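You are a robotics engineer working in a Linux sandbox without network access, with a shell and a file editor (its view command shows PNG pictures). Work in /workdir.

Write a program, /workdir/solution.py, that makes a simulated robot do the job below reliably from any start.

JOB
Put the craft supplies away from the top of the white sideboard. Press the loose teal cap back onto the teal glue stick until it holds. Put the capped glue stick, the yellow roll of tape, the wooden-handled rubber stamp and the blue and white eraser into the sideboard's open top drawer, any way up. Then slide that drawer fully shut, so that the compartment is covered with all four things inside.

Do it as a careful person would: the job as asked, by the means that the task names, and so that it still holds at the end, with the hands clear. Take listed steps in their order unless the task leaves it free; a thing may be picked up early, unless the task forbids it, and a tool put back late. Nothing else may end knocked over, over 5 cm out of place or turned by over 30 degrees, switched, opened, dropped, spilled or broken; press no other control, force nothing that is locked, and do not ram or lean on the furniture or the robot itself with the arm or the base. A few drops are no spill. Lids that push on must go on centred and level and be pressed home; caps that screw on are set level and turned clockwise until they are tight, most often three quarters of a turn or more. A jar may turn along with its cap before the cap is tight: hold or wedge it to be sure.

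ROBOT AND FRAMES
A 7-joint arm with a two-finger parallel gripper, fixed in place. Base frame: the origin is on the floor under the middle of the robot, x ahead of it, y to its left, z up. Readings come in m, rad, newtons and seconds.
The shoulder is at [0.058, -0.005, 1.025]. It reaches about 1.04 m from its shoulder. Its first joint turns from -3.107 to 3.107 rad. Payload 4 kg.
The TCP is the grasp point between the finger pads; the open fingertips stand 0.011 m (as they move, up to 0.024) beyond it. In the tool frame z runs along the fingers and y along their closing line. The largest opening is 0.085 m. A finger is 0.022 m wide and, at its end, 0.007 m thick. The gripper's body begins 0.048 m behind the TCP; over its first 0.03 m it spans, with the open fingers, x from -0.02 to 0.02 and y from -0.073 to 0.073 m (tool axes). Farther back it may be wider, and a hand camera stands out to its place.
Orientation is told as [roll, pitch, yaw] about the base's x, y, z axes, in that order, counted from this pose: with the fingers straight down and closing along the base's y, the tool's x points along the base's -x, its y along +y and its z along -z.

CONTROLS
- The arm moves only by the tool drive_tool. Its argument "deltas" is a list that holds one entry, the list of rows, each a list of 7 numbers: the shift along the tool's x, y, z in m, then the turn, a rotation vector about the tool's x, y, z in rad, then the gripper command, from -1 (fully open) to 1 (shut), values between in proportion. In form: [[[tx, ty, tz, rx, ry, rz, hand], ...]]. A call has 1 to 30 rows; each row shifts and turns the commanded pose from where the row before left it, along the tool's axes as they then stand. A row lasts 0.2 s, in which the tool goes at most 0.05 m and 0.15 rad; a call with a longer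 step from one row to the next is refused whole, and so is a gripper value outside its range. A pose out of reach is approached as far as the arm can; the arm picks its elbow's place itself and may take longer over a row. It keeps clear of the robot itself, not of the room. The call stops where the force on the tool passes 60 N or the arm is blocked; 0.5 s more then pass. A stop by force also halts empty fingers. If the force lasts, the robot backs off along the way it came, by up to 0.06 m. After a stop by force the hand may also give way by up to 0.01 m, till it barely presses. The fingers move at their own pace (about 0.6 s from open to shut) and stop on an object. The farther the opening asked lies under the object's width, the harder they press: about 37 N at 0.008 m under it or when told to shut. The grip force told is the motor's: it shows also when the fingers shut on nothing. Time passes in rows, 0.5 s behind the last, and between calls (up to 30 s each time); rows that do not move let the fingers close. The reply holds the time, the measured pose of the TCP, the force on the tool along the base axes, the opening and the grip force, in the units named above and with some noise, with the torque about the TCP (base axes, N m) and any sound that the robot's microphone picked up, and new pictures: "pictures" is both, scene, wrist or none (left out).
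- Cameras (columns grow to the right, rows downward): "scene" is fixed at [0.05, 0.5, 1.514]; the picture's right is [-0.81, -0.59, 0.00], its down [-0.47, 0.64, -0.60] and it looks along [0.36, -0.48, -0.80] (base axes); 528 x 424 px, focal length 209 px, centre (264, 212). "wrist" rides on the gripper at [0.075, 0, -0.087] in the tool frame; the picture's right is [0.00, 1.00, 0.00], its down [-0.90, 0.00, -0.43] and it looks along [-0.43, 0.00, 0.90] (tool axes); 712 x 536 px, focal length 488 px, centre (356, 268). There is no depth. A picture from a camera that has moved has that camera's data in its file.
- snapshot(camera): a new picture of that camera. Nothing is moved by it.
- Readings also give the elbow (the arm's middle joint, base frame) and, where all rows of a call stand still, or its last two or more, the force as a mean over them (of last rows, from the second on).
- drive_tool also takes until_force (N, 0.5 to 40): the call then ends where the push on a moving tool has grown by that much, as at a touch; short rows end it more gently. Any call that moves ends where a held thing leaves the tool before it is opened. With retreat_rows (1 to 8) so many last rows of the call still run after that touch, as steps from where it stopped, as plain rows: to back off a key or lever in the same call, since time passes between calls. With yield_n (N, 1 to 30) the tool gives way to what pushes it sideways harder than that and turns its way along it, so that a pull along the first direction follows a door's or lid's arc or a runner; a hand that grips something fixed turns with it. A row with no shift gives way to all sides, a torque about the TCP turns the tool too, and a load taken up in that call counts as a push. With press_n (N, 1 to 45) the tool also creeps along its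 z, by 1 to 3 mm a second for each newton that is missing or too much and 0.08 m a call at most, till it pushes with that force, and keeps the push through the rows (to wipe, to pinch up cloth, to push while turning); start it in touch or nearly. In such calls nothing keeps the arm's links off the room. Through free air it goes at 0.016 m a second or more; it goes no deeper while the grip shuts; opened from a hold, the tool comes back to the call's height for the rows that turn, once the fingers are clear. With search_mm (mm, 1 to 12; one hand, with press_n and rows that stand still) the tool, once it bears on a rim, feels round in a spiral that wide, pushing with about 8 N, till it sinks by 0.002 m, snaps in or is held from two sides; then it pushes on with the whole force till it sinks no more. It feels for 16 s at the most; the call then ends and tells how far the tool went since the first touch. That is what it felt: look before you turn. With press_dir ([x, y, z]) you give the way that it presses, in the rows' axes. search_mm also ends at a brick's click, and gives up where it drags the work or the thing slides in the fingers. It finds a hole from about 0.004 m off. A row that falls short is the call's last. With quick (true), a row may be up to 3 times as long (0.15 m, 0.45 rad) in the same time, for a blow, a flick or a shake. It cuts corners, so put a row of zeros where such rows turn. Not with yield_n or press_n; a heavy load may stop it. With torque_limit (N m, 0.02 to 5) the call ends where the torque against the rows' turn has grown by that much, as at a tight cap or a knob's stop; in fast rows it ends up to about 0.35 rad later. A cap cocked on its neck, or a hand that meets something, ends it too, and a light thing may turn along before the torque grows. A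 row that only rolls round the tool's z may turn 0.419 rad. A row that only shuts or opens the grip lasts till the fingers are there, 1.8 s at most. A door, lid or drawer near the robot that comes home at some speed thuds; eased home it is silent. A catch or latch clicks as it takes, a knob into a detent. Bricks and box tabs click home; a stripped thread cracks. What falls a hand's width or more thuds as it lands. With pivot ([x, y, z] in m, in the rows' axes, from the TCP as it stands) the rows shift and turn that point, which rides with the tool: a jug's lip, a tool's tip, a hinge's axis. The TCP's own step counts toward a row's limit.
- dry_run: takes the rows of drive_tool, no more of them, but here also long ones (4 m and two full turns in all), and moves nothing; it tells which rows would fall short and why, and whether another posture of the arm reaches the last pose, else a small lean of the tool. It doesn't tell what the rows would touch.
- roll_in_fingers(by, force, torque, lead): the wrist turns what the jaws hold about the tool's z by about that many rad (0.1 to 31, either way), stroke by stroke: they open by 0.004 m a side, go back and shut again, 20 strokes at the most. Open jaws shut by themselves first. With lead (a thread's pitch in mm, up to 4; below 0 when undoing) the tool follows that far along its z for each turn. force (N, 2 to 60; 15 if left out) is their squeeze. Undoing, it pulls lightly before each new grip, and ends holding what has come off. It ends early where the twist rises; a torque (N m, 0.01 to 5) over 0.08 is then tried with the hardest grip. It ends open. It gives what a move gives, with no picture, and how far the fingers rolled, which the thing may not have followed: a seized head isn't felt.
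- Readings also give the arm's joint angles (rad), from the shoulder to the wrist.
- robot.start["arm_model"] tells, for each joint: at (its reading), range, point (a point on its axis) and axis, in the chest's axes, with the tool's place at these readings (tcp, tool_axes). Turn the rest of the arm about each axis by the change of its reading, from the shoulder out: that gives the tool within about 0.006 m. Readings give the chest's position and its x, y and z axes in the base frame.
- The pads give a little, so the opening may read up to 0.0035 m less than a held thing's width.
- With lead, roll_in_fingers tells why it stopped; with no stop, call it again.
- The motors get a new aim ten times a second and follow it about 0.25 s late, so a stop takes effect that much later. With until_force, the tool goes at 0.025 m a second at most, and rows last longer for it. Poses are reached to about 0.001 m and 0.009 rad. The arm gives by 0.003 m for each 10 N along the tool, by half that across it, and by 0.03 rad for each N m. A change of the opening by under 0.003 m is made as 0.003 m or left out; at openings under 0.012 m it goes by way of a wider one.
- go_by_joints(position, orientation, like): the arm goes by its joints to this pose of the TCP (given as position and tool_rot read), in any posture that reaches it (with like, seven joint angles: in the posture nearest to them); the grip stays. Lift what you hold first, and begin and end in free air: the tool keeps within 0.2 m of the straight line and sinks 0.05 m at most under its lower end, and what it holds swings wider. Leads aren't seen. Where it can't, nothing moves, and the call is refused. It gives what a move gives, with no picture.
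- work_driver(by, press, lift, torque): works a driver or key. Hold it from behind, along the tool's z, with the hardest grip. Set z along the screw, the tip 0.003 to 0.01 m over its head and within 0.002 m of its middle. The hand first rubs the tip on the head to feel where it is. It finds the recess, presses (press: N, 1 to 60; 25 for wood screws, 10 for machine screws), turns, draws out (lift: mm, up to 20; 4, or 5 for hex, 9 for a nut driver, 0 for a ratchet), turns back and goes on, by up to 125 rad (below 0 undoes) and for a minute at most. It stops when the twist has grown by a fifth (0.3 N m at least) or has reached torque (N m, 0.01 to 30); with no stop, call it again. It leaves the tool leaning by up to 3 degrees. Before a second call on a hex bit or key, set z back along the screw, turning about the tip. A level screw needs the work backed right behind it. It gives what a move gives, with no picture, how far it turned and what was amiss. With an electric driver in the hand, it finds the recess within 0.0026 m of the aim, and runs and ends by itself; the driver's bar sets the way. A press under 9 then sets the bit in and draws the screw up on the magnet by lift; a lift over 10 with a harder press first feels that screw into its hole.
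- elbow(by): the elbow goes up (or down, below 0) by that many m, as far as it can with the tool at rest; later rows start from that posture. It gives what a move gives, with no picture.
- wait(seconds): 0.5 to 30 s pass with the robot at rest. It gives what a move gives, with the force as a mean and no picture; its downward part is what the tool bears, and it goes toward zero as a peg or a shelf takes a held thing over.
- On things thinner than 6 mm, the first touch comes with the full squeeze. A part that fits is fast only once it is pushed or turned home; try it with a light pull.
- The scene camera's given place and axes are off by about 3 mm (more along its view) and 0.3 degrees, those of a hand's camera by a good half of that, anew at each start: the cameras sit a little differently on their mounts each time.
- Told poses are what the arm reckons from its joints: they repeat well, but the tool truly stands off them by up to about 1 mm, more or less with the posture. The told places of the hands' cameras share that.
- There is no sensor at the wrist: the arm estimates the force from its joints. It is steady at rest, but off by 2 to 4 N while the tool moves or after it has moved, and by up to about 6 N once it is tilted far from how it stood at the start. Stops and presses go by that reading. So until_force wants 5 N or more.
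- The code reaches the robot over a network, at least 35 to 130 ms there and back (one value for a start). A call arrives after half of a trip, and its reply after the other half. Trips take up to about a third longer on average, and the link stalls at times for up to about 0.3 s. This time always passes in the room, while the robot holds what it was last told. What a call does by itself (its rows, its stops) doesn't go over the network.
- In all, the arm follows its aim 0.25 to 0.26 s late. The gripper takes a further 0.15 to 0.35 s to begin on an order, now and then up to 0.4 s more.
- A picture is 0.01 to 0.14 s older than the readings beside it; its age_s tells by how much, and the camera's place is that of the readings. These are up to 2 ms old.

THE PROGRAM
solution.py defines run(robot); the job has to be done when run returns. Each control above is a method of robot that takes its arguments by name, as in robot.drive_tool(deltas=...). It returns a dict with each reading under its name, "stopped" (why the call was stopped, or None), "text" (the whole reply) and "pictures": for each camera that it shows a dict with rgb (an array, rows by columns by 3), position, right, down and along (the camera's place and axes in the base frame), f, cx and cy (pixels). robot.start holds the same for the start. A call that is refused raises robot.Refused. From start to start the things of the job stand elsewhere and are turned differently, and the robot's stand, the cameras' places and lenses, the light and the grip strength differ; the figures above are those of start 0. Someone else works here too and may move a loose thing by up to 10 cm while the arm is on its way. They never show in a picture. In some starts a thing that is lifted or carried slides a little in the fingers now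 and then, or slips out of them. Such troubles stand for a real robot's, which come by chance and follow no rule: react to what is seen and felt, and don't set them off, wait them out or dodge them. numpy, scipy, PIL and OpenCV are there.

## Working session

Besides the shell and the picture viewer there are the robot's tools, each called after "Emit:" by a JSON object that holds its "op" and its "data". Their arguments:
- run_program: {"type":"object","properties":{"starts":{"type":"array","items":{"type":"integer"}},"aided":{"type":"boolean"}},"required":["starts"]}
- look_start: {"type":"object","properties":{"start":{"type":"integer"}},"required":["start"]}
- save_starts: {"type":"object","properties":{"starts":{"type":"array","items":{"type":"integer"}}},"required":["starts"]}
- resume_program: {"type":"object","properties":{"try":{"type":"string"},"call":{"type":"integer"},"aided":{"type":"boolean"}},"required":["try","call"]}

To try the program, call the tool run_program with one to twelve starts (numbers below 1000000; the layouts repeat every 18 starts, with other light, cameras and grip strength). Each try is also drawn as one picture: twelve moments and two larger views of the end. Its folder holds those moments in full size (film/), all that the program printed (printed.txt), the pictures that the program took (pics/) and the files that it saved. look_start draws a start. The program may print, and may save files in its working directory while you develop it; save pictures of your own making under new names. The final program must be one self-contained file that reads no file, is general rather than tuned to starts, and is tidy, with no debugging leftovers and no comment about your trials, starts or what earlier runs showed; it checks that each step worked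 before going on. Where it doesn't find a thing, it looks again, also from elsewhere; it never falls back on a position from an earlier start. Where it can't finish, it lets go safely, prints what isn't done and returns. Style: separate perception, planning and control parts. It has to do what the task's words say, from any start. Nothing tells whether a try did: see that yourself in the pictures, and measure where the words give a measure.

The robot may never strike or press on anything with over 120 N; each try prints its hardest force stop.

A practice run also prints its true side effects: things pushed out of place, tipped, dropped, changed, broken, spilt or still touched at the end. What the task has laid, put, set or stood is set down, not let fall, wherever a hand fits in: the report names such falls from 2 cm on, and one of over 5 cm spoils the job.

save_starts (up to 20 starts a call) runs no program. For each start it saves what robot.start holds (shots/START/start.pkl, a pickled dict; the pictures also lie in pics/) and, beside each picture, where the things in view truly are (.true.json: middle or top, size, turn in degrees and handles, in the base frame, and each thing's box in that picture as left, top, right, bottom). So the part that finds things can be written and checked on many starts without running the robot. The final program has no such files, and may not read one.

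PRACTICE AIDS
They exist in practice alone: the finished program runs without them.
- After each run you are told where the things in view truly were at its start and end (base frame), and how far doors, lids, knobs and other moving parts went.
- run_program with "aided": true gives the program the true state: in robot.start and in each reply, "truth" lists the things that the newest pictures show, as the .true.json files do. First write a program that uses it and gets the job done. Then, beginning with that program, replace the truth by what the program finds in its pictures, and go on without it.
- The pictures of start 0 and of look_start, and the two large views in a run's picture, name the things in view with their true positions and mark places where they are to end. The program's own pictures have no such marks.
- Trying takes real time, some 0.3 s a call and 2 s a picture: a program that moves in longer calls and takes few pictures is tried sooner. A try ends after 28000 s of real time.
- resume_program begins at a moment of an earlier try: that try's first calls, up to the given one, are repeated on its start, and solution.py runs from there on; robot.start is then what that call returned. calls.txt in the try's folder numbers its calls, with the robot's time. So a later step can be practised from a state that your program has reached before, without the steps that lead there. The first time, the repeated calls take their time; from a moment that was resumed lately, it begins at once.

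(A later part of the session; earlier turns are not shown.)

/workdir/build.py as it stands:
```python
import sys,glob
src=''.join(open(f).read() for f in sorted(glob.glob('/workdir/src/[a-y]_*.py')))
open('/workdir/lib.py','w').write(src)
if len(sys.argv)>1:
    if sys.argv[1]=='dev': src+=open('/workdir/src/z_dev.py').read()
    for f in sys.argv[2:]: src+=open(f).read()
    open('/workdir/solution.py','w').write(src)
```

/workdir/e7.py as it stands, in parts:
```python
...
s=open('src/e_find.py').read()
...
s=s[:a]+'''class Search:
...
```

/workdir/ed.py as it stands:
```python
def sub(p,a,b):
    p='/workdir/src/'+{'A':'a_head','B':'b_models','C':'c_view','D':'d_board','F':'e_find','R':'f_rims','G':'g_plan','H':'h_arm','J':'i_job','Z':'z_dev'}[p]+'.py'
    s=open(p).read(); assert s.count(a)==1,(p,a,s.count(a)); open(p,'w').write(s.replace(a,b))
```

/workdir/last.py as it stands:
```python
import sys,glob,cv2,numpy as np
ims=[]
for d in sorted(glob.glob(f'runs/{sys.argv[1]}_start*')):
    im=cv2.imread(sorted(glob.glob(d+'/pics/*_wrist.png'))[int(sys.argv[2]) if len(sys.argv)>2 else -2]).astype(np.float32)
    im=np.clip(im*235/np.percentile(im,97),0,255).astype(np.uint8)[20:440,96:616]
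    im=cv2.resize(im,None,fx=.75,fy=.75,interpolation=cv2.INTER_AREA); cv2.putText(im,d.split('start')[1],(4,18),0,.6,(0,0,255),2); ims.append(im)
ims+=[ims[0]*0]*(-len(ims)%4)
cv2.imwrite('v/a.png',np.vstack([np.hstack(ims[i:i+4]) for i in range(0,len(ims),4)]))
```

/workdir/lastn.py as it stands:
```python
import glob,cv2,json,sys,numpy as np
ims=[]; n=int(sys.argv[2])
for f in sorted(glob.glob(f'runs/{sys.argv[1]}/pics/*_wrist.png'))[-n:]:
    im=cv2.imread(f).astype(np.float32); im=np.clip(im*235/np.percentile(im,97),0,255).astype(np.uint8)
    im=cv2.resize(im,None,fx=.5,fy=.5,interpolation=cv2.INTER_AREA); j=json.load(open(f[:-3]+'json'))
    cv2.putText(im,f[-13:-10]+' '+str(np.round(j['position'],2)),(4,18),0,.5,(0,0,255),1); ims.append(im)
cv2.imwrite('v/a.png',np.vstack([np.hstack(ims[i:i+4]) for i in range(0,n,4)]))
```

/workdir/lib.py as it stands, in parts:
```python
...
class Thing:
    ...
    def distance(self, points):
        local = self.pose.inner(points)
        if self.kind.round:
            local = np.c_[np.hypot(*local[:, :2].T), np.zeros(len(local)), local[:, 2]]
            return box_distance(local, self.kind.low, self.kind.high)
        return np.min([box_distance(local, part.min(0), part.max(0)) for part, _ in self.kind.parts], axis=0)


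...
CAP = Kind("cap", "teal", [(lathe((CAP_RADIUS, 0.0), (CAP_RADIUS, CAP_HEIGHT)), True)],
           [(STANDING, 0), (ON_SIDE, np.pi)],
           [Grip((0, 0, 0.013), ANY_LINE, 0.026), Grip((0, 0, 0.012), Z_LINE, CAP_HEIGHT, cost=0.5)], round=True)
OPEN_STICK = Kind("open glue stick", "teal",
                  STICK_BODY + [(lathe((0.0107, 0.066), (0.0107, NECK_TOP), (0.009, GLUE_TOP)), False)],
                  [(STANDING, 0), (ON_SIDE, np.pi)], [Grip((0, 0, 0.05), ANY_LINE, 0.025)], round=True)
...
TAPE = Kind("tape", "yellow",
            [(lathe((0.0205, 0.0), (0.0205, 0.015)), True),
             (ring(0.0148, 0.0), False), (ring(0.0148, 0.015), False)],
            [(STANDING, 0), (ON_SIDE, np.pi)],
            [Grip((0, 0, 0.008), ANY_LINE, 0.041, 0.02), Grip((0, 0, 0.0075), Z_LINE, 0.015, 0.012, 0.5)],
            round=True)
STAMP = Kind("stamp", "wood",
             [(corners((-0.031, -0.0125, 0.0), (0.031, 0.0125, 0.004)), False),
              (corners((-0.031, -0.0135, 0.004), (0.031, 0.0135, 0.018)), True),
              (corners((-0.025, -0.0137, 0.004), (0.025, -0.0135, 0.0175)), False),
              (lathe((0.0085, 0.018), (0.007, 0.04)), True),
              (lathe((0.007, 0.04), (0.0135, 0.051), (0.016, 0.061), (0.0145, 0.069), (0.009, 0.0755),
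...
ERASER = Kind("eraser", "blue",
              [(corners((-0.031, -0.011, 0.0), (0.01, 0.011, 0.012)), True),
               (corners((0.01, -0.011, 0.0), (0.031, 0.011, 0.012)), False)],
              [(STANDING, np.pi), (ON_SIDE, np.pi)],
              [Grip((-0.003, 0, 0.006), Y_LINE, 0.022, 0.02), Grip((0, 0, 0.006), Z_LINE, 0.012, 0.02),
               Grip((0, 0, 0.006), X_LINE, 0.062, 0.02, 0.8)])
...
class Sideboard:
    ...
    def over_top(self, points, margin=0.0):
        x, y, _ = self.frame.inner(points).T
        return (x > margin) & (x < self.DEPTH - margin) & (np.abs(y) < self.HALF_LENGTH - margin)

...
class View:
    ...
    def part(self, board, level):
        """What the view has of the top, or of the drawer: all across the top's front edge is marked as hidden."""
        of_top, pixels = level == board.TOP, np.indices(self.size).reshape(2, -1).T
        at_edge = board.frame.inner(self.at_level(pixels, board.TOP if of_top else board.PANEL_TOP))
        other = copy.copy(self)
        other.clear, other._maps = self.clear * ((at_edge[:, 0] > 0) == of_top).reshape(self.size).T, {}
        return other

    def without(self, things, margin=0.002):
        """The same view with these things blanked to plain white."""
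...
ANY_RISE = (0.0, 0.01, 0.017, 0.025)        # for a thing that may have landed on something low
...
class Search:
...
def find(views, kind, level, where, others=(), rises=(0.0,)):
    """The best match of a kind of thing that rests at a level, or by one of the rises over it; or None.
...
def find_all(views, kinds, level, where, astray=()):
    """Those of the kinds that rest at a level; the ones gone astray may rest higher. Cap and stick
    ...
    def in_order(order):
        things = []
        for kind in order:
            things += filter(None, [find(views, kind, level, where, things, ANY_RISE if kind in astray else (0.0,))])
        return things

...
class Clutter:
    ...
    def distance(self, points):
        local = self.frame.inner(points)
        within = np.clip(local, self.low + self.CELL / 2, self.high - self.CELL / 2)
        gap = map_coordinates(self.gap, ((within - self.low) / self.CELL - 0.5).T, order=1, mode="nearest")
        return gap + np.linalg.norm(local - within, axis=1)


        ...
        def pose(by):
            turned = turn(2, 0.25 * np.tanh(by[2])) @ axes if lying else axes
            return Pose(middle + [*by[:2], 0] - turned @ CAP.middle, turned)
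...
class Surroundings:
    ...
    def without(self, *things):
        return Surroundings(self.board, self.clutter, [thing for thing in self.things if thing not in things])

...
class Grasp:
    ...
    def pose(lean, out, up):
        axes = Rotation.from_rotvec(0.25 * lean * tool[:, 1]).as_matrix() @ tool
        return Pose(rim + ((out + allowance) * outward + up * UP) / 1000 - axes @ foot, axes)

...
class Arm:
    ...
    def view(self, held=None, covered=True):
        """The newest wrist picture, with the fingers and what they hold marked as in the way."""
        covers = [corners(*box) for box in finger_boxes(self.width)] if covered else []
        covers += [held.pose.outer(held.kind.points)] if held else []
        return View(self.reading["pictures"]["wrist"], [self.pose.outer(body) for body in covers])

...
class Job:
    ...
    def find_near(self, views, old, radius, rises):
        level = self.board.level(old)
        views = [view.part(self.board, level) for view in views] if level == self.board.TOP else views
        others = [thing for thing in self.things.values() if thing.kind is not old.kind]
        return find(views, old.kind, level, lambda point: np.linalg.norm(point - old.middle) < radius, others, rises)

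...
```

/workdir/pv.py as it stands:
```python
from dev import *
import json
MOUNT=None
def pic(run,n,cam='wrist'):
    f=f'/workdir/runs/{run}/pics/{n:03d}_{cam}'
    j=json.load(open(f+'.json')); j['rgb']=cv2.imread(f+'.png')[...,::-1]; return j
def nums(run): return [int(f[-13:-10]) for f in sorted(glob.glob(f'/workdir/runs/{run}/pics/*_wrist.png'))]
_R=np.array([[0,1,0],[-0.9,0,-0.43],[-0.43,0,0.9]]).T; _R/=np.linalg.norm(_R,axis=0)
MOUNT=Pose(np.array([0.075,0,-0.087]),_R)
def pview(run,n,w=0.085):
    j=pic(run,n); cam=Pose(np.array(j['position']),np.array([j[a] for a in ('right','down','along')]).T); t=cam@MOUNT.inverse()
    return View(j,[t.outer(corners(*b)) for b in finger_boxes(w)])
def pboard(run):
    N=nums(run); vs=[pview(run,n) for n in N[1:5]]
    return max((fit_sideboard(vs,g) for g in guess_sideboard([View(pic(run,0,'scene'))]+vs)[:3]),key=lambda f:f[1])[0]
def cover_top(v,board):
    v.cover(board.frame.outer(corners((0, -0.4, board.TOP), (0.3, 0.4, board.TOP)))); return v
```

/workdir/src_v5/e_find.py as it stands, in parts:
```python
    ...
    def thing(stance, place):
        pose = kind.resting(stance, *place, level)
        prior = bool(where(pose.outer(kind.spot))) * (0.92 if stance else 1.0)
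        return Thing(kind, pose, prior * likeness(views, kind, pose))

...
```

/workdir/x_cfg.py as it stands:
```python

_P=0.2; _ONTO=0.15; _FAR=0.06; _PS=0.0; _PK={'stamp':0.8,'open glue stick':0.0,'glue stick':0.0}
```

```bash
cd /workdir && grep -n "def box_distance" -A6 src/a_head.py && python - <<'E'
from ed import sub
sub('J','''        others = [thing for thing in self.things.values() if thing.kind is not old.kind]
        return find(views, old.kind, level, lambda point: np.linalg.norm(point - old.middle) < radius, others, rises)
''','''        others = [thing for thing in self.things.values() if thing.kind is not old.kind]
        rolls = [other for other in others if other.kind is TAPE]   # what is in a roll's hole counts as lying on it

        def possible(point):
            return np.linalg.norm(point - old.middle) < radius and all(roll.distance([point]) > 0 for roll in rolls)
        return find(views, old.kind, level, possible, others, rises)
''')
E
python build.py && cat > t200.py <<'E'
from pv import *
run='060_start34'
b=pboard(run)
vs=[pview(run,n).part(b,b.TOP) for n in (37,39,41,43,44)]
fs=find_all(vs,[CAP,OPEN_STICK,TAPE,STAMP,ERASER],b.TOP,lambda p:b.over_top(p,-.01),{CAP})
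for t in fs: print(t.kind.name,np.round(t.middle,3),round(t.pose.R[2,2],2),round(t.likeness,2),t.rise)
class J(Job):
    def __init__(s): s.board=b; s.things={t.kind:t for t in fs}
j=J()
for ns in ((51,53),(85,87),(114,115),(143,144)):
    t=j.find_near([pview(run,n) for n in ns],j.things[CAP],0.12,ANY_RISE)
    print(ns,np.round(t.middle,3),np.round(t.pose.R[:,2],2),round(t.likeness,2),t.rise)
E
python t200.py
```

```text
92:def box_distance(points, low, high):
93-    """Signed distance from points to a box."""
94-    beyond = np.maximum(np.subtract(low, points), np.subtract(points, high))
95-    return np.linalg.norm(np.maximum(beyond, 0), axis=-1) + np.minimum(beyond.max(-1), 0)
cap [0.782 0.203 0.813] 0.0 0.71 0.0
open glue stick [0.808 0.119 0.842] 1.0 0.61 0.0
tape [0.781 0.206 0.808] 1.0 0.6 0.0
stamp [0.671 0.018 0.839] 1.0 0.9 0.0
eraser [ 0.808 -0.077  0.806] 1.0 0.68 0.0
(51, 53) [0.778 0.205 0.823] [-0.1  -0.7   0.71] 0.76 0.01
(85, 87) [0.782 0.2   0.823] [-0.04 -0.71  0.71] 0.76 0.01
(114, 115) [0.78  0.191 0.823] [-0.69  0.17  0.71] 0.69 0.01
(143, 144) [0.779 0.186 0.823] [-0.33 -0.63  0.71] 0.7 0.01
```

```bash
cd /workdir && cp x_cfg.py x_cfg_rand.py && echo "_ASTRAY=[CAP]; _CAPPED=False" > x_cfg.py && python build.py dev x_cfg.py x_res.py && tail -15 solution.py
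```

```text
    try: _run(_Robot(robot))
    except Exception: _say(_tb.format_exc()); print(_tb.format_exc()[-400:])
    finally: _pickle.dump(_LOG,open('log.pkl','wb'))
_ASTRAY=[CAP]; _CAPPED=False

_run3=run
class _Fresh:
    def __init__(s,r):
        s._r=r; s.Refused=r.Refused; s.start=dict(r.start); s.start.update(r.drive_tool(deltas=[[[0,0,0,0,0,0,-1]]],pictures='both'))
    def __getattr__(s,n): return getattr(s._r,n)
_init=Job.__init__
def _init2(self,robot):
    _init(self,robot); self.astray|=set(_ASTRAY); self.capped=_CAPPED
Job.__init__=_init2
def run(robot): _run3(_Fresh(robot))
```

Emit:
{"op": "resume_program", "data": {"try": "060_start34", "call": 26, "aided": true}}

```text
start 34: the program ran to its end; ended at 651 s after 198 calls; force stops 0; side effects: none; picture: runs/061_start34/film.png
truly, at the start (base frame, m): glue stick middle [0.807, 0.119, 0.842], turned 118.0 degrees; washi tape roll middle [0.784, 0.202, 0.807], turned -48.0 degrees; top sideboard drawer inside top [0.58, 0.07, 0.576], turned -90.0 degrees; rubber stamp middle [0.672, 0.019, 0.839], turned 180.0 degrees; eraser middle [0.808, -0.076, 0.806], turned -132.0 degrees; top sideboard drawer middle [0.518, 0.07, 0.628], slid to 0.28 (shut 0.0, open 0.348); sponge middle [0.728, -0.31, 0.816]
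truly, at the end (base frame, m): top sideboard drawer middle [0.798, 0.07, 0.628], slid to -0.0 (shut 0.0, open 0.348); kitchen scale tare button middle [0.768, 0.285, 0.819], slid to -0.0 (shut 0.0, open 0.002); kitchen scale middle [0.854, 0.34, 0.809], turned -90.0 degrees
truly, parts that move: top sideboard drawer slides from 0 (shut) to 348 (open) mm: 280 at the start, -0 to 280 on the way, -0 at the end; Advent journal cover turns from 0 (shut) to 175 (open) degrees: -0 at the start, -0 to -0 on the way, -0 at the end; water mister trigger turns from 0 (shut) to 20 (open) degrees: -0 at the start, -0 to -0 on the way, -0 at the end; book press platen slides from 0 (shut) to 56 (open) mm: 0 at the start, 0 to 0 on the way, 0 at the end; book press crank turns from 0 (shut) to 2520 (open) degrees: 0.1 at the start, 0.1 to 0.1 on the way, 0.1 at the end; kitchen scale tare button slides from 0 (shut) to 2 (open) mm: -0 at the start, -0 to -0 on the way, -0 at the end; middle sideboard drawer slides from 0 (shut) to 348 (open) mm: 0 at the start, 0 to 0 on the way, 0 at the end; right sideboard door turns from 0 (shut) to 108 (open) degrees: 0 at the start, 0 to 0 on the way, 0 at the end
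Trying again: the fingers did not close on the cap as they should.
Trying again: the fingers met something on their way to the cap.
All done.
```

```bash
cd /workdir && grep -E "=study|=choose_grasp|g[23][0-9]\.|until_force|Trouble" runs/061_start34/trace.txt | head -40 | cut -c1-170; python lastn.py 061_start34 4 >/dev/null; python last.py 061
```

```text
=study <cap [0.7782, 0.2048, 0.823] up0.71 L0.73 RISE0.010>
=choose_grasp <grasp <[0.8048, 0.1173, 0.8619] [0.17, 0.35, 0.0]> 0.025 0.051 cr0.0>
=choose_grasp <grasp <[0.8032, 0.1176, 0.8619] [0.17, 0.35, 0.0]> 0.025 0.051 cr0.0>
  #20 11 t161.4 p[0.7957, 0.1151, 0.9153] w0.0508 F[0.8, 1.9, 1.1] q[0.1, 0.9, -0.1, 0.9, 0.1, 1.0, -0.0] until_force=8   g0.0 
  #22 11 t165.2 p[0.8031, 0.1161, 0.8623] w0.0508 F[0.6, 2.7, 1.5] q[0.1, 1.0, -0.1, 0.9, 0.1, 0.9, -0.0] until_force=8   g0.0 
  #23 5 t167.2 p[0.8031, 0.1162, 0.8623] w0.0248 F[0.56, 2.76, 1.47] q[0.1, 1.0, -0.1, 0.9, 0.1, 0.9, -0.0]   g39.0 
  #25 7 t169.4 p[0.8225, 0.0655, 0.893] w0.0248 F[1.65, 1.19, 2.15] q[0.1, 1.0, -0.1, 0.8, 0.1, 1.0, -0.1]   g38.7 
  #26 9 t171.8 p[0.823, 0.0657, 0.8625] w0.0248 F[0.7, 0.1, 2.1] q[0.1, 1.0, -0.0, 0.8, 0.1, 0.9, -0.1] until_force=6 STOP: the force on the tool changed by as much as wa
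=study <cap [0.7802, 0.1998, 0.812] up1.00 L0.78>
=choose_grasp <grasp <[0.7787, 0.1911, 0.8278] [1.4, 0.75, 0.0]> 0.026 0.052 cr2.1>
=choose_grasp <grasp <[0.7769, 0.1937, 0.8278] [1.4, 0.75, 0.0]> 0.026 0.052 cr2.1>
  #46 11 t244.8 p[0.7736, 0.1805, 0.8762] w0.052 F[-1.5, 1.3, 0.8] q[-0.2, 1.2, -0.4, 0.7, -0.4, 1.2, 1.6] until_force=8   g0.1 
  #48 11 t248.4 p[0.7762, 0.1961, 0.8279] w0.052 F[-1.4, 1.2, 0.6] q[-0.2, 1.2, -0.4, 0.8, -0.4, 1.1, 1.6] until_force=8   g0.1 
  #49 5 t250.4 p[0.7762, 0.1958, 0.8282] w0.0419 F[-1.56, 1.15, 0.45] q[-0.2, 1.2, -0.4, 0.8, -0.4, 1.1, 1.6]   g38.7 
!take Trouble the fingers did not close on the cap as they should
!pick Trouble the fingers did not close on the cap as they should
!stand_up Trouble the fingers did not close on the cap as they should
!cap_stick Trouble the fingers did not close on the cap as they should
=study <cap [0.7777, 0.2003, 0.812] up1.00 L0.78>
=choose_grasp <grasp <[0.772, 0.205, 0.829] [-0.7, 0.45, -0.0]> 0.026 0.040 cr2.5>
=choose_grasp <grasp <[0.7707, 0.2046, 0.829] [-0.7, 0.45, -0.0]> 0.026 0.040 cr2.3>
  #72 11 t328.9 p[0.7625, 0.2115, 0.8821] w0.04 F[-0.3, 0.8, 2.4] q[0.5, 1.0, 0.0, 0.8, 0.4, 1.2, -1.3] until_force=8   g0.0 
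  #74 11 t332.8 p[0.7699, 0.2061, 0.8399] w0.04 F[1.3, 0.0, 3.4] q[0.5, 1.1, 0.0, 0.8, 0.4, 1.1, -1.3] until_force=8 STOP: the force on the tool changed by as much as was
!take Trouble the fingers met something on their way to the cap
!pick Trouble the fingers met something on their way to the cap
!cap_stick Trouble the fingers met something on their way to the cap
=study <cap [0.7769, 0.2072, 0.823] up0.71 L0.72 RISE0.010>
=choose_grasp <grasp <[0.776, 0.2017, 0.8447] [1.4, 0.45, 0.0]> 0.026 0.052 cr2.4>
=choose_grasp <grasp <[0.7783, 0.1999, 0.8446] [1.4, 0.55, 0.0]> 0.026 0.052 cr2.2>
  #99 11 t415.1 p[0.7762, 0.1892, 0.896] w0.052 F[-0.3, 0.9, 1.3] q[0.0, 1.1, -0.0, 0.6, -0.5, 1.3, 1.5] until_force=8   g0.0 
  #101 11 t418.7 p[0.7781, 0.201, 0.8438] w0.052 F[1.1, 2.8, 1.7] q[0.0, 1.2, -0.0, 0.7, -0.5, 1.2, 1.5] until_force=8   g0.1 
  #102 5 t420.9 p[0.7782, 0.2008, 0.8441] w0.0265 F[0.98, 2.81, 1.7] q[0.0, 1.2, -0.0, 0.7, -0.5, 1.2, 1.5]   g38.6 
  #104 29 t427.7 p[0.7321, -0.1978, 0.8694] w0.0265 F[0.36, 0.24, 1.62] q[0.3, 1.0, 0.9, 1.4, -0.7, 0.6, -0.1]   g39.1 
  #105 9 t429.9 p[0.7324, -0.1979, 0.8403] w0.0265 F[2.5, 1.5, 3.0] q[0.3, 1.0, 0.9, 1.4, -0.8, 0.6, -0.1] until_force=6 STOP: the force on the tool changed by as much as
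=study <cap [0.7421, -0.209, 0.812] up1.00 L0.82>
=choose_grasp <grasp <[0.7392, -0.204, 0.8289] [-1.05, 0.35, 0.0]> 0.026 0.052 cr0.0>
=choose_grasp <grasp <[0.7394, -0.2043, 0.8289] [-1.05, 0.35, 0.0]> 0.026 0.052 cr0.0>
  #117 11 t454.1 p[0.7351, -0.1974, 0.8818] w0.0524 F[1.0, -1.5, 1.7] q[-0.2, 0.9, 0.0, 1.0, 0.3, 1.0, -1.0] until_force=8   g0.0 
  #119 11 t457.7 p[0.7391, -0.2039, 0.8297] w0.0524 F[-1.9, -0.5, 1.4] q[-0.2, 1.0, 0.0, 1.0, 0.3, 0.9, -1.0] until_force=8   g0.0 
  #120 5 t459.9 p[0.7398, -0.2043, 0.8297] w0.0256 F[-2.18, -0.62, 0.94] q[-0.2, 1.0, 0.0, 1.0, 0.3, 0.9, -1.0]   g38.3 
```

```bash
cd /workdir && grep -E "^=|^!" runs/061_start34/trace.txt | head -30 | cut -c1-200; cat src/z_dev.py | head -64; grep -n "def without" -B1 -A14 src/c_view.py; cat ev.sh
```

```text
=fit_sideboard [<board [0.009, -0.635, -0.063, 0.277]> 0.5013]
=fit_sideboard [<board [0.008, -0.635, -0.063, 0.277]> 0.5013]
=fit_sideboard [<board [-0.001, -0.631, -0.069, 0.274]> 0.539]
=find_sideboard [_]
=fit_sideboard [<board [-0.001, -0.637, -0.068, 0.279]> 0.6406]
=find <cap [0.7812, 0.2054, 0.813] up0.00 L0.72>
=find <open glue stick [0.8081, 0.1178, 0.8418] up1.00 L0.73>
=find <open glue stick [0.8081, 0.1178, 0.8418] up1.00 L0.73>
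=find <cap [0.7812, 0.2054, 0.813] up0.00 L0.72>
=find <tape [0.7808, 0.2051, 0.8075] up1.00 L0.62>
=find <stamp [0.671, 0.0181, 0.839] up1.00 L0.88>
=find <eraser [0.8075, -0.0774, 0.806] up1.00 L0.69>
=fit_sideboard [<board [-0.002, -0.637, -0.068, 0.279]> 0.6732]
=find <cap [0.7848, 0.2027, 0.813] up0.00 L0.71>
=find <open glue stick [0.8091, 0.1181, 0.8418] up1.00 L0.77>
=find <open glue stick [0.8091, 0.1181, 0.8418] up1.00 L0.77>
=find <cap [0.7848, 0.2027, 0.813] up0.00 L0.71>
=find <tape [0.7808, 0.2051, 0.8075] up1.00 L0.59>
=find <stamp [0.6715, 0.0186, 0.839] up1.00 L0.86>
=find <eraser [0.8074, -0.079, 0.806] up1.00 L0.68>
=find <cap [0.7782, 0.2048, 0.823] up0.71 L0.76 RISE0.010>
=find <cap [0.7782, 0.2048, 0.823] up0.71 L0.73 RISE0.010>
=study <cap [0.7782, 0.2048, 0.823] up0.71 L0.73 RISE0.010>
=locate <cap [0.7782, 0.2048, 0.823] up0.71 L0.73 RISE0.010>
=locate <cap [0.7782, 0.2048, 0.823] up0.71 L0.73 RISE0.010>
=plan_grasps [<grasp <[0.7772, 0.1983, 0.8446] [1.42, 0.55, 0.0]> 0.026 0.052 cr9.7> <grasp <[0.7772, 0.1983, 0.8446] [1.42, 0.55, 0.0]> 0.026 0.040 cr11.7> ..]
=plan_grasps [<grasp <[0.7771, 0.1971, 0.8442] [1.42, 0.65, 0.0]> 0.026 0.052 cr3.1> <grasp <[0.7769, 0.1958, 0.8435] [1.42, 0.75, 0.0]> 0.026 0.052 cr3.3> ..]
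=plan_grasps [<grasp <[0.7771, 0.1971, 0.8442] [1.42, 0.65, 0.0]> 0.026 0.052 cr3.1> <grasp <[0.7769, 0.1958, 0.8435] [1.42, 0.75, 0.0]> 0.026 0.052 cr3.3> ..]
=plan_grasps [<grasp <[0.8048, 0.1173, 0.8619] [0.17, 0.35, 0.0]> 0.025 0.051 cr0.0> <grasp <[0.8047, 0.1181, 0.8619] [0.0, 0.35, 0.0]> 0.025 0.051 cr0.0> ..]
=neighbour_in_way <open glue stick [0.8091, 0.1181, 0.8418] up1.00 L0.77>


# ---- development logging ----
import pickle as _pickle, sys as _sys, time as _time, traceback as _tb
np.set_printoptions(suppress=True,linewidth=200,precision=4)
_NAMES=('glue stick cap','glue stick','washi tape roll','rubber stamp','eraser'); _LOG=[]; _F=open('trace.txt','w'); _STATE={'n':0}
def _say(*a): print(*a,file=_F,flush=True)
def _short(x):
    if isinstance(x,Thing): return f"<{x.kind.name} {np.round(x.middle,4).tolist()} up{x.pose.R[2,2]:.2f} L{x.likeness:.2f}{' RISE%.3f'%x.rise if x.rise else ''}>"
    if isinstance(x,Kind): return x.name
    if isinstance(x,Pose): return f"<{np.round(x.p,4).tolist()} {np.round(attitude_angles(x.R),2).tolist()}>"
    if isinstance(x,Sideboard): return f"<board {np.round(x.numbers,3).tolist()}>"
    if isinstance(x,Grasp): return f"<grasp {_short(x.pose)} {x.width} {x.opening:.3f} cr{x.crowding:.1f}>"
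    if isinstance(x,(tuple,list)): return '['+' '.join(_short(y) for y in x[:2])+(' ..' if len(x)>2 else '')+']'
    if isinstance(x,np.ndarray): return str(np.round(x,4).tolist()) if x.size<7 else 'arr'
    if isinstance(x,(float,np.floating)): return f"{x:.4g}"
    if isinstance(x,(str,int,bool,np.bool_)) or x is None: return str(x)
    return '_'
def _traced(f,name,args=True):
    def g(*a,**k):
        if args: _say(f">{name}",' '.join(_short(x) for x in a))
        try: r=f(*a,**k)
        except Exception as e: _say(f"!{name} {type(e).__name__} {e}"); raise
        if r is not None or not args: _say(f"={name}",_short(r))
        return r
    return g
for _n in ('find','fit_sideboard','fit_rims','plan_grasps','plan_set_downs','fit_held_cap','neck_rim','plan_stick_views','settle_depth','neighbour_in_way','stick_by_rims'):
    if _n in globals(): globals()[_n]=_traced(globals()[_n],_n,False)
for _n,_f in list(vars(Job).items()):
    if callable(_f) and not _n.startswith('_') and _n not in ('in_drawer','undone','viewpoint','route','check_hold','look_from','persist','travel','move','in_hand','find_near','sure_of','back_out','unwind'): setattr(Job,_n,_traced(_f,_n))
_match=match
def match(view,kind,pose):
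    r=_match(view,kind,pose)
    if _sys._getframe(1).f_code.co_name=='take': _say('=match',_short(r))
    return r
_drive=Arm.thread
def _thread(self,legs,point):
    r=_drive(self,legs,point); _say('note thread',r,np.round((self.pose.outer(point)-legs[-1][0][-1].outer(point))*1e3,1)); return r
Arm.thread=_thread
Arm.can_do=_traced(Arm.can_do,'can_do',False)
class _Robot:
    def __init__(s,r): s._r=r; s.start=r.start; s.Refused=r.Refused; _LOG.append(('start',r.start))
    def __getattr__(s,n):
        def f(**k):
            r=getattr(s._r,n)(**k); _STATE['n']+=1
            if n=='dry_run':
                if r.get('would fall short'): _say('  dry',r['text'][:200].replace('\n',' '))
            elif 'position' in r:
                _say(f"  #{_STATE['n']} {n if n!='drive_tool' else len(k['deltas'][0])} t{r['time']} p{r['position']} w{r['grip_width']} F{r.get('mean force',r['wrist_force'])} q{np.round(r['joint angles'],1).tolist()}",*[f"{a}={b}" for a,b in k.items() if a not in('deltas','pictures')],('STOP:'+r['stopped'].split(':',1)[-1][:70]) if r['stopped'] else '',('HEARD:'+str(r['heard'])) if r.get('heard') else '',f"g{r['grasp_force']}",f"PIC{len(_LOG)}" if r.get('pictures') else '')
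                extra=[l for l in r['text'].split('\n') if not l.startswith(('time','position','tool_rot','wrist_force','mean force','torque','grip_w','grasp_f','joint','elbow','chest','heard','picture','scene','wrist'))]
                if extra and not (r['stopped'] and extra==[r['stopped']]): _say('  TEXT',' | '.join(extra)[:260])
            for t in r.get('truth',[]):
                if t['name'] in _NAMES and r.get('pictures'):
                    old=_STATE.get(t['name']); _STATE[t['name']]=t
                    if old and np.linalg.norm(np.subtract(old['centre'],t['centre']))>.003 and np.linalg.norm(np.subtract(t['centre'],r['position']))>.05: _say('  TRUTH',t['name'],old['centre'],'->',t['centre'],'tilt',t['tilt'])
            if r.get('pictures'): _LOG.append((_STATE['n'],r))
            return r
        return f
_run=run
def run(robot):
    try: _run(_Robot(robot))
    except Exception: _say(_tb.format_exc()); print(_tb.format_exc()[-400:])
    finally: _pickle.dump(_LOG,open('log.pkl','wb'))
62-
63:    def without(self, things, margin=0.002):
64-        """The same view with these things blanked to plain white."""
65-        if not things:
66-            return self
67-        other = copy.copy(self)
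68-        other.blank, other._maps = self.blank.copy(), {}
69-        for thing in things:
70-            for points, _ in thing.kind.parts:
71-                grown = thing.pose.outer(points)[:, None] + margin * np.vstack([np.eye(3), -np.eye(3)])
72-                fill_hull(other.blank, self.project(grown.reshape(-1, 3)), 1)
73-        other.chroma = self.chroma * (1 - other.blank[..., None])
74-        return other
75-
76-    def project(self, points):
77-        local = self.camera.inner(points)
#!/bin/bash
# key events of the runs with a given number
for d in runs/$1_start*; do echo "== $d $(grep -c '  #' $d/trace.txt) calls"; grep -E "^!|TRUTH.*\], *tilt|HEARD|STOP|  dry|Error|^note|TEXT" $d/trace.txt | grep -v "until_force=6 STOP: the force on the tool changed" | grep -vE "TRUTH.*-> \[[^]]*, 0\.(5|6)[0-9]*\] tilt [0-3]$" | sed -E 's/, /,/g; s/ F\[[^]]*\] q\[[^]]*\]//; s/the force on the tool changed by as much as was asked[^A-Z]*/force /' | awk '/^!/{k=$0; sub(/^![a-z_]* /,"",k); if(k==last)next; last=k} !/^!/{last=""} {print}' | uniq | cut -c1-200; done
```

```bash
cd /workdir && sed -n 1,142p src/c_view.py; grep -E "^=find <tape|^=study|^>survey" runs/061_start34/trace.txt | head -20
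```

```text
# ======================================================================================
# Perception
# ======================================================================================

# Colours as log(red/green), log(blue/green) against white: direction, tolerance on it,
# and the strength at which a pixel counts half.
COLOURS = {"teal": (2.92, 0.3, 0.18), "blue": (2.2, 0.25, 0.38),
           "yellow": (-1.35, 0.17, 0.38), "wood": (-0.88, 0.145, 0.27)}


def sample(image, pixels):
    """Bilinear values of an image at (column, row) positions."""
    pixels = np.clip(pixels, 0, np.array(image.shape[1::-1]) - 1.001)
    column, row = pixels.astype(int).T
    right, down = (pixels % 1).T.reshape(2, -1, *[1] * (image.ndim - 2))
    upper = image[row, column] * (1 - right) + image[row, column + 1] * right
    lower = image[row + 1, column] * (1 - right) + image[row + 1, column + 1] * right
    return upper * (1 - down) + lower * down


def fill_hull(image, pixels, value):
    hull = cv2.convexHull(np.round(np.clip(pixels, -4000, 4000) * 16).astype(np.int32))
    cv2.fillConvexPoly(image, hull, value, cv2.LINE_8, 4)


class View:
    """A picture with its camera. `covers` are convex bodies that stand in its way."""

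    def __init__(self, picture, covers=()):
        self.rgb = np.asarray(picture["rgb"], np.float32)
        self.camera = Pose(np.array(picture["position"], float),
                           np.array([picture[axis] for axis in ("right", "down", "along")], float).T)
        self.focal = float(picture["f"])
        self.centre = np.array([picture["cx"], picture["cy"]]) - 0.5
        self.size = np.array(self.rgb.shape[1::-1])
        self.clear = np.ones(self.rgb.shape[:2], np.uint8)
        for body in covers:
            fill_hull(self.clear, self.project(body), 0)
        self.clear = cv2.erode(self.clear, np.ones((9, 9), np.uint8))
        smooth = cv2.GaussianBlur(self.rgb, (0, 0), 0.8)
        logs = np.log(smooth + 6)
        chroma = logs[..., ::2] - logs[..., 1:2]
        light = smooth.mean(2)
        few, few_light = chroma[::4, ::4].reshape(-1, 2), light[::4, ::4].ravel()
        strength = np.linalg.norm(few, axis=1)
        white = strength <= max(0.3, np.percentile(strength, 10))
        white &= few_light >= np.percentile(few_light[white], 70)
        self.chroma = chroma - np.median(few[white], axis=0)
        self.light = light / np.median(few_light[white])
        self.blank = np.zeros_like(self.clear)
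        self._maps = {}

    def part(self, board, level):
        """What the view has of the top, or of the drawer: all across the top's front edge is marked as hidden."""
        of_top, pixels = level == board.TOP, np.indices(self.size).reshape(2, -1).T
        at_edge = board.frame.inner(self.at_level(pixels, board.TOP if of_top else board.PANEL_TOP))
        other = copy.copy(self)
        other.clear, other._maps = self.clear * ((at_edge[:, 0] > 0) == of_top).reshape(self.size).T, {}
        return other

    def without(self, things, margin=0.002):
        """The same view with these things blanked to plain white."""
        if not things:
            return self
        other = copy.copy(self)
        other.blank, other._maps = self.blank.copy(), {}
        for thing in things:
            for points, _ in thing.kind.parts:
                grown = thing.pose.outer(points)[:, None] + margin * np.vstack([np.eye(3), -np.eye(3)])
                fill_hull(other.blank, self.project(grown.reshape(-1, 3)), 1)
        other.chroma = self.chroma * (1 - other.blank[..., None])
        return other

    def project(self, points):
        local = self.camera.inner(points)
        return self.centre + self.focal * local[..., :2] / np.maximum(local[..., 2:], 0.005)

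    def rays(self, pixels):
        flat = (np.atleast_2d(pixels) - self.centre) / self.focal
        return np.c_[flat, np.ones(len(flat))] @ self.camera.R.T

    def at_level(self, pixels, level):
        rays = self.rays(pixels)
        return self.camera.p + rays * (level - self.camera.p[2]) / np.minimum(rays[:, 2:], -1e-3)

    def scale(self, point):
        """Pixels to the metre at a point."""
        return self.focal / max(self.camera.inner(point)[2], 0.02)

    def shows(self, points):
        pixels = self.project(np.atleast_2d(points))
        within = ((pixels >= 2) & (pixels < self.size - 3)).all(1)
        column, row = np.where(within[:, None], pixels, 0).astype(int).T
        return within & (self.clear[row, column] > 0)

    def outline(self, points, count=48):
        """Pixels along the outline of a convex body, and the outward normals there."""
        hull = cv2.convexHull(self.project(points).astype(np.float32))[:, 0]
        hull = np.vstack([hull, hull[:1]])
        run = np.r_[0, np.cumsum(np.linalg.norm(np.diff(hull, axis=0), axis=1))]
        pixels = np.column_stack([np.interp(np.arange(count) * run[-1] / count, run, side) for side in hull.T])
        normals = (np.roll(pixels, -1, 0) - np.roll(pixels, 1, 0))[:, ::-1] * [1, -1]
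        return pixels, normals / (np.linalg.norm(normals, axis=1, keepdims=True) + 1e-9)

    def colour(self, name):
        """How surely each pixel has that colour, from 0 to 1."""
        if name not in self._maps:
            direction, tolerance, half = COLOURS[name]
            off = np.abs(wrap(np.arctan2(self.chroma[..., 1], self.chroma[..., 0]) - direction))
            share = (ramp(np.linalg.norm(self.chroma, axis=2), 0.6 * half, 1.4 * half)
                     * ramp(off, 1.4 * tolerance, 0.8 * tolerance)).astype(np.float32)
            lettering = cv2.getStructuringElement(cv2.MORPH_ELLIPSE, (7, 7))
            self._maps[name] = cv2.morphologyEx(share, cv2.MORPH_CLOSE, lettering) * self.clear
        return self._maps[name]

    def busy(self):
        """1 where the picture has colour or sharp detail, 0 where it shows a plain white surface."""
        logs = np.log(cv2.GaussianBlur(self.light, (0, 0), 1.0) + 0.15)
        detail = np.abs(cv2.GaussianBlur(logs, (0, 0), 0.7) - cv2.GaussianBlur(logs, (0, 0), 3.0)) > 0.035
        coloured = np.linalg.norm(cv2.blur(self.chroma, (5, 5)), axis=2) > 0.24
        busy = ((detail | coloured) & (self.blank == 0)).astype(np.uint8)
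        busy = cv2.morphologyEx(busy, cv2.MORPH_CLOSE, np.ones((15, 15), np.uint8))
        return cv2.dilate(busy, np.ones((7, 7), np.uint8))

    def slopes(self, edge, pose, blur):
        """Slope of the log colours across an edge, for its left side, and which points are seen."""
        if blur not in self._maps:
            logs = np.log(cv2.GaussianBlur(self.rgb, (0, 0), blur) + 12)
            self._maps[blur] = np.stack(np.gradient(logs, axis=(1, 0)), axis=-1) * np.float32(blur)
        points = pose.outer(edge[0])
        pixels = self.project(points)
        along = self.project(points + 1e-4 * edge[1] @ pose.R.T) - pixels
        across = along[:, ::-1] * [1, -1] / (np.linalg.norm(along, axis=1, keepdims=True) + 1e-12)
        return np.einsum("nck,nk->nc", sample(self._maps[blur], pixels), across), self.shows(points)

    def sharpness(self, edge, pose, blur, half=0.02):
        """How plainly each point of an edge shows, from 0 to 1, and which points are seen."""
        slopes, seen = self.slopes(edge, pose, blur)
        strength = np.sqrt((slopes ** 2).mean(1))
        return strength / (strength + half) * seen, seen
>survey _ 0 [_]
=find <tape [0.7808, 0.2051, 0.8075] up1.00 L0.62>
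=find <tape [0.7808, 0.2051, 0.8075] up1.00 L0.59>
=study <cap [0.7782, 0.2048, 0.823] up0.71 L0.73 RISE0.010>
=find <tape [0.7804, 0.2053, 0.8075] up1.00 L0.66>
>survey _ 0
=study <cap [0.7802, 0.1998, 0.812] up1.00 L0.78>
>survey _ 0
=study <cap [0.7777, 0.2003, 0.812] up1.00 L0.78>
>survey _ 0
=find <tape [0.779, 0.2084, 0.8075] up1.00 L0.59>
=find <tape [0.7789, 0.2079, 0.8075] up1.00 L0.58>
=study <cap [0.7769, 0.2072, 0.823] up0.71 L0.72 RISE0.010>
=find <tape [0.7788, 0.2092, 0.8075] up1.00 L0.59>
=study <cap [0.7421, -0.209, 0.812] up1.00 L0.82>
=find <tape [0.7801, 0.2085, 0.8075] up1.00 L0.75>
=find <tape [0.5338, -0.0064, 0.5835] up1.00 L0.76>
```

```bash
cd /workdir && python - <<'E'
from ed import sub
sub('C','''    def project(self, points):
''','''    def behind(self, things):
        """The same view with these things marked as in the way."""
        if not things:
            return self
        other = self.without(things, 0.0)
        other.clear = self.clear * (1 - other.blank)
        return other

    def project(self, points):
''')
sub('F','''    views = [view.without(alike) for view in views]
''','''    perched = [other for other in others if kind is TAPE and other.kind is CAP]     # it can lodge in the roll
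    views = [view.behind(perched).without(alike) for view in views]
''')
sub('F','''    def in_order(order):
        things = []
        for kind in order:
''','''    def in_order(order, known=()):
        things = list(known)
        for kind in order:
''')
sub('F','''    return pair + in_order([kind for kind in kinds if kind not in teal])
''','''    return in_order([kind for kind in kinds if kind not in teal], pair)
''')
E
python build.py && python t200.py && cat > t201.py <<'E'
from pv import *
run='061_start34'
N=nums(run); print(N)
b=pboard('060_start34')
import itertools
for i in range(len(N)-2):
    vs=[pview(run,n) for n in N[i:i+3]]
    if all(v.camera.p[2]>1.1 for v in vs) and N[i]<130:
        fs=find_all([v.part(b,b.TOP) for v in vs],[CAP,OPEN_STICK,TAPE],b.TOP,lambda p:b.over_top(p,-.01),{CAP})
        print(N[i],[(t.kind.name,np.round(t.middle,3).tolist(),round(t.likeness,2)) for t in fs if t.kind is not OPEN_STICK])
E
python t201.py
```

```text
cap [0.782 0.203 0.813] 0.0 0.71 0.0
open glue stick [0.808 0.119 0.842] 1.0 0.61 0.0
tape [0.781 0.206 0.808] 1.0 0.64 0.0
stamp [0.671 0.018 0.839] 1.0 0.9 0.0
eraser [ 0.808 -0.077  0.806] 1.0 0.68 0.0
(51, 53) [0.778 0.205 0.823] [-0.1  -0.7   0.71] 0.76 0.01
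(85, 87) [0.782 0.2   0.823] [-0.04 -0.71  0.71] 0.76 0.01
(114, 115) [0.78  0.191 0.823] [-0.69  0.17  0.71] 0.69 0.01
(143, 144) [0.779 0.186 0.823] [-0.33 -0.63  0.71] 0.7 0.01
[37, 39, 41, 42, 44, 45, 47, 48, 50, 52, 53, 55, 62, 67, 79, 80, 81, 82, 84, 85, 86, 88, 94, 98, 106, 108, 110, 111, 112, 113, 115, 116, 117, 119, 124, 129, 135, 137, 139, 140, 141, 142, 144, 145, 146, 147, 149, 150, 151, 156, 160, 171, 172, 175, 180, 183, 184, 206, 210, 223, 227, 240, 244, 254, 255]
39 [('cap', [0.783, 0.205, 0.813], 0.72), ('tape', [0.781, 0.205, 0.808], 0.7)]
41 [('cap', [0.781, 0.205, 0.813], 0.72), ('tape', [0.781, 0.205, 0.808], 0.63)]
42 [('cap', [0.783, 0.205, 0.813], 0.73), ('tape', [0.781, 0.205, 0.808], 0.66)]
44 [('cap', [0.717, -0.35, 0.813], 0.73), ('tape', [0.781, 0.204, 0.808], 0.61)]
45 [('cap', [0.785, 0.203, 0.813], 0.71), ('tape', [0.781, 0.205, 0.808], 0.7)]
79 [('cap', [0.782, 0.205, 0.813], 0.73), ('tape', [0.78, 0.205, 0.808], 0.65)]
80 [('cap', [0.782, 0.205, 0.813], 0.73), ('tape', [0.78, 0.205, 0.808], 0.72)]
81 [('cap', [0.786, 0.208, 0.813], 0.73), ('tape', [0.78, 0.205, 0.808], 0.71)]
82 [('cap', [0.785, 0.203, 0.813], 0.71), ('tape', [0.78, 0.205, 0.808], 0.69)]
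106 [('cap', [0.779, 0.2, 0.837], 0.8), ('tape', [0.778, 0.206, 0.808], 0.76)]
108 [('cap', [0.781, 0.206, 0.813], 0.7), ('tape', [0.778, 0.206, 0.808], 0.77)]
110 [('cap', [0.781, 0.206, 0.813], 0.72), ('tape', [0.777, 0.206, 0.808], 0.65)]
111 [('cap', [0.783, 0.204, 0.813], 0.72), ('tape', [0.778, 0.206, 0.808], 0.68)]
112 [('cap', [0.783, 0.203, 0.813], 0.71), ('tape', [0.778, 0.206, 0.808], 0.68)]
113 [('cap', [0.783, 0.203, 0.813], 0.72), ('tape', [0.778, 0.206, 0.808], 0.71)]
```

```bash
cd /workdir && python build.py dev x_cfg.py x_res.py
```

```text
(no output)
```

Emit:
{"op": "resume_program", "data": {"try": "060_start34", "call": 26, "aided": true}}

```text
start 34: the program ran to its end; ended at 545 s after 168 calls; force stops 0; side effects: none; picture: runs/062_start34/film.png
truly, at the start (base frame, m): glue stick middle [0.807, 0.119, 0.842], turned 118.0 degrees; washi tape roll middle [0.784, 0.202, 0.807], turned -48.0 degrees; top sideboard drawer inside top [0.58, 0.07, 0.576], turned -90.0 degrees; rubber stamp middle [0.672, 0.019, 0.839], turned 180.0 degrees; eraser middle [0.808, -0.076, 0.806], turned -132.0 degrees; top sideboard drawer middle [0.518, 0.07, 0.628], slid to 0.28 (shut 0.0, open 0.348); sponge middle [0.728, -0.31, 0.816]
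truly, at the end (base frame, m): top sideboard drawer middle [0.798, 0.07, 0.628], slid to -0.0 (shut 0.0, open 0.348); kitchen scale tare button middle [0.768, 0.285, 0.819], slid to -0.0 (shut 0.0, open 0.002); kitchen scale middle [0.854, 0.34, 0.809], turned -90.0 degrees
truly, parts that move: top sideboard drawer slides from 0 (shut) to 348 (open) mm: 280 at the start, -0 to 280 on the way, -0 at the end; kitchen scale tare button slides from 0 (shut) to 2 (open) mm: -0 at the start, -0 to -0 on the way, -0 at the end; water mister trigger turns from 0 (shut) to 20 (open) degrees: -0 at the start, -0 to -0 on the way, -0 at the end; book press crank turns from 0 (shut) to 2520 (open) degrees: 0.1 at the start, 0.1 to 0.1 on the way, 0.1 at the end; Advent journal cover turns from 0 (shut) to 175 (open) degrees: -0 at the start, -0 to -0 on the way, -0 at the end; book press platen slides from 0 (shut) to 56 (open) mm: 0 at the start, 0 to 0 on the way, 0 at the end; middle sideboard drawer slides from 0 (shut) to 348 (open) mm: 0 at the start, 0 to 0 on the way, 0 at the end; right sideboard door turns from 0 (shut) to 108 (open) degrees: 0 at the start, 0 to 0 on the way, 0 at the end
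All done.
```

```bash
cd /workdir && python build.py final && python -m py_compile solution.py && wc -l solution.py && awk 'length>120{print FILENAME": "FNR": "length}' solution.py; grep -nE "open\(|pickle|truth|import |print\(|trial|debug|TODO" solution.py | grep -v "trials\b" | head -40; python -m pyflakes solution.py 2>/dev/null; cp solution.py final_v6.py; rm -rf src_v6; cp -r src src_v6; sed -n 1,40p solution.py
```

```text
2014 solution.py
6:import contextlib
7:import copy
8:import itertools
9:from dataclasses import dataclass
11:import cv2
12:import numpy as np
13:from scipy.ndimage import distance_transform_edt, map_coordinates
14:from scipy.optimize import minimize
15:from scipy.spatial.transform import Rotation
614:    A trial is (thing, stance, place), with the place as (x, y, yaw, rise)."""
620:    def trial(self, stance, place):
641:    def improved(self, trial, step):
642:        kind, stance = self.kind, trial[1]
645:            before = trial
647:                others = (self.trial(stance, trial[2] + way) for way in (move, -move))
648:                trial = next((other for other in others if other[0].likeness > trial[0].likeness), trial)
649:            if trial is before:
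651:        return trial
685:        both_ways = [thing, search.trial(stance, place + [0, 0, np.pi, 0])[0]]
1934:                    print(f"The {kind.name} shows neither in the drawer nor on the top.")
1978:                print(f"Trying again: {trouble}.")
2007:            print(f"Giving up: {trouble}.")
2010:        print("Not done: " + "; ".join(self.undone()) + "." if self.undone() else "All done.")
"""Cap the glue stick, put the craft supplies into the open drawer and slide it shut.

The file has five parts: geometry and models, perception, planning, control, and the job.
Lengths are in metres and angles in radians, in the robot's base frame unless noted.
"""
import contextlib
import copy
import itertools
from dataclasses import dataclass

import cv2
import numpy as np
from scipy.ndimage import distance_transform_edt, map_coordinates
from scipy.optimize import minimize
from scipy.spatial.transform import Rotation

# ======================================================================================
# Geometry and models
# ======================================================================================

UP = np.array([0.0, 0.0, 1.0])
FINGERS_DOWN = np.diag([1.0, -1.0, -1.0])


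class Trouble(Exception):
    """A step could not be done."""


def turn(axis, angle):
    """Rotation matrix about axis 0, 1 or 2."""
    i, j = (axis + 1) % 3, (axis + 2) % 3
    matrix = np.eye(3)
    matrix[i, i] = matrix[j, j] = np.cos(angle)
    matrix[j, i], matrix[i, j] = np.sin(angle), -np.sin(angle)
    return matrix


def wrap(angle):
    return (angle + np.pi) % (2 * np.pi) - np.pi
```

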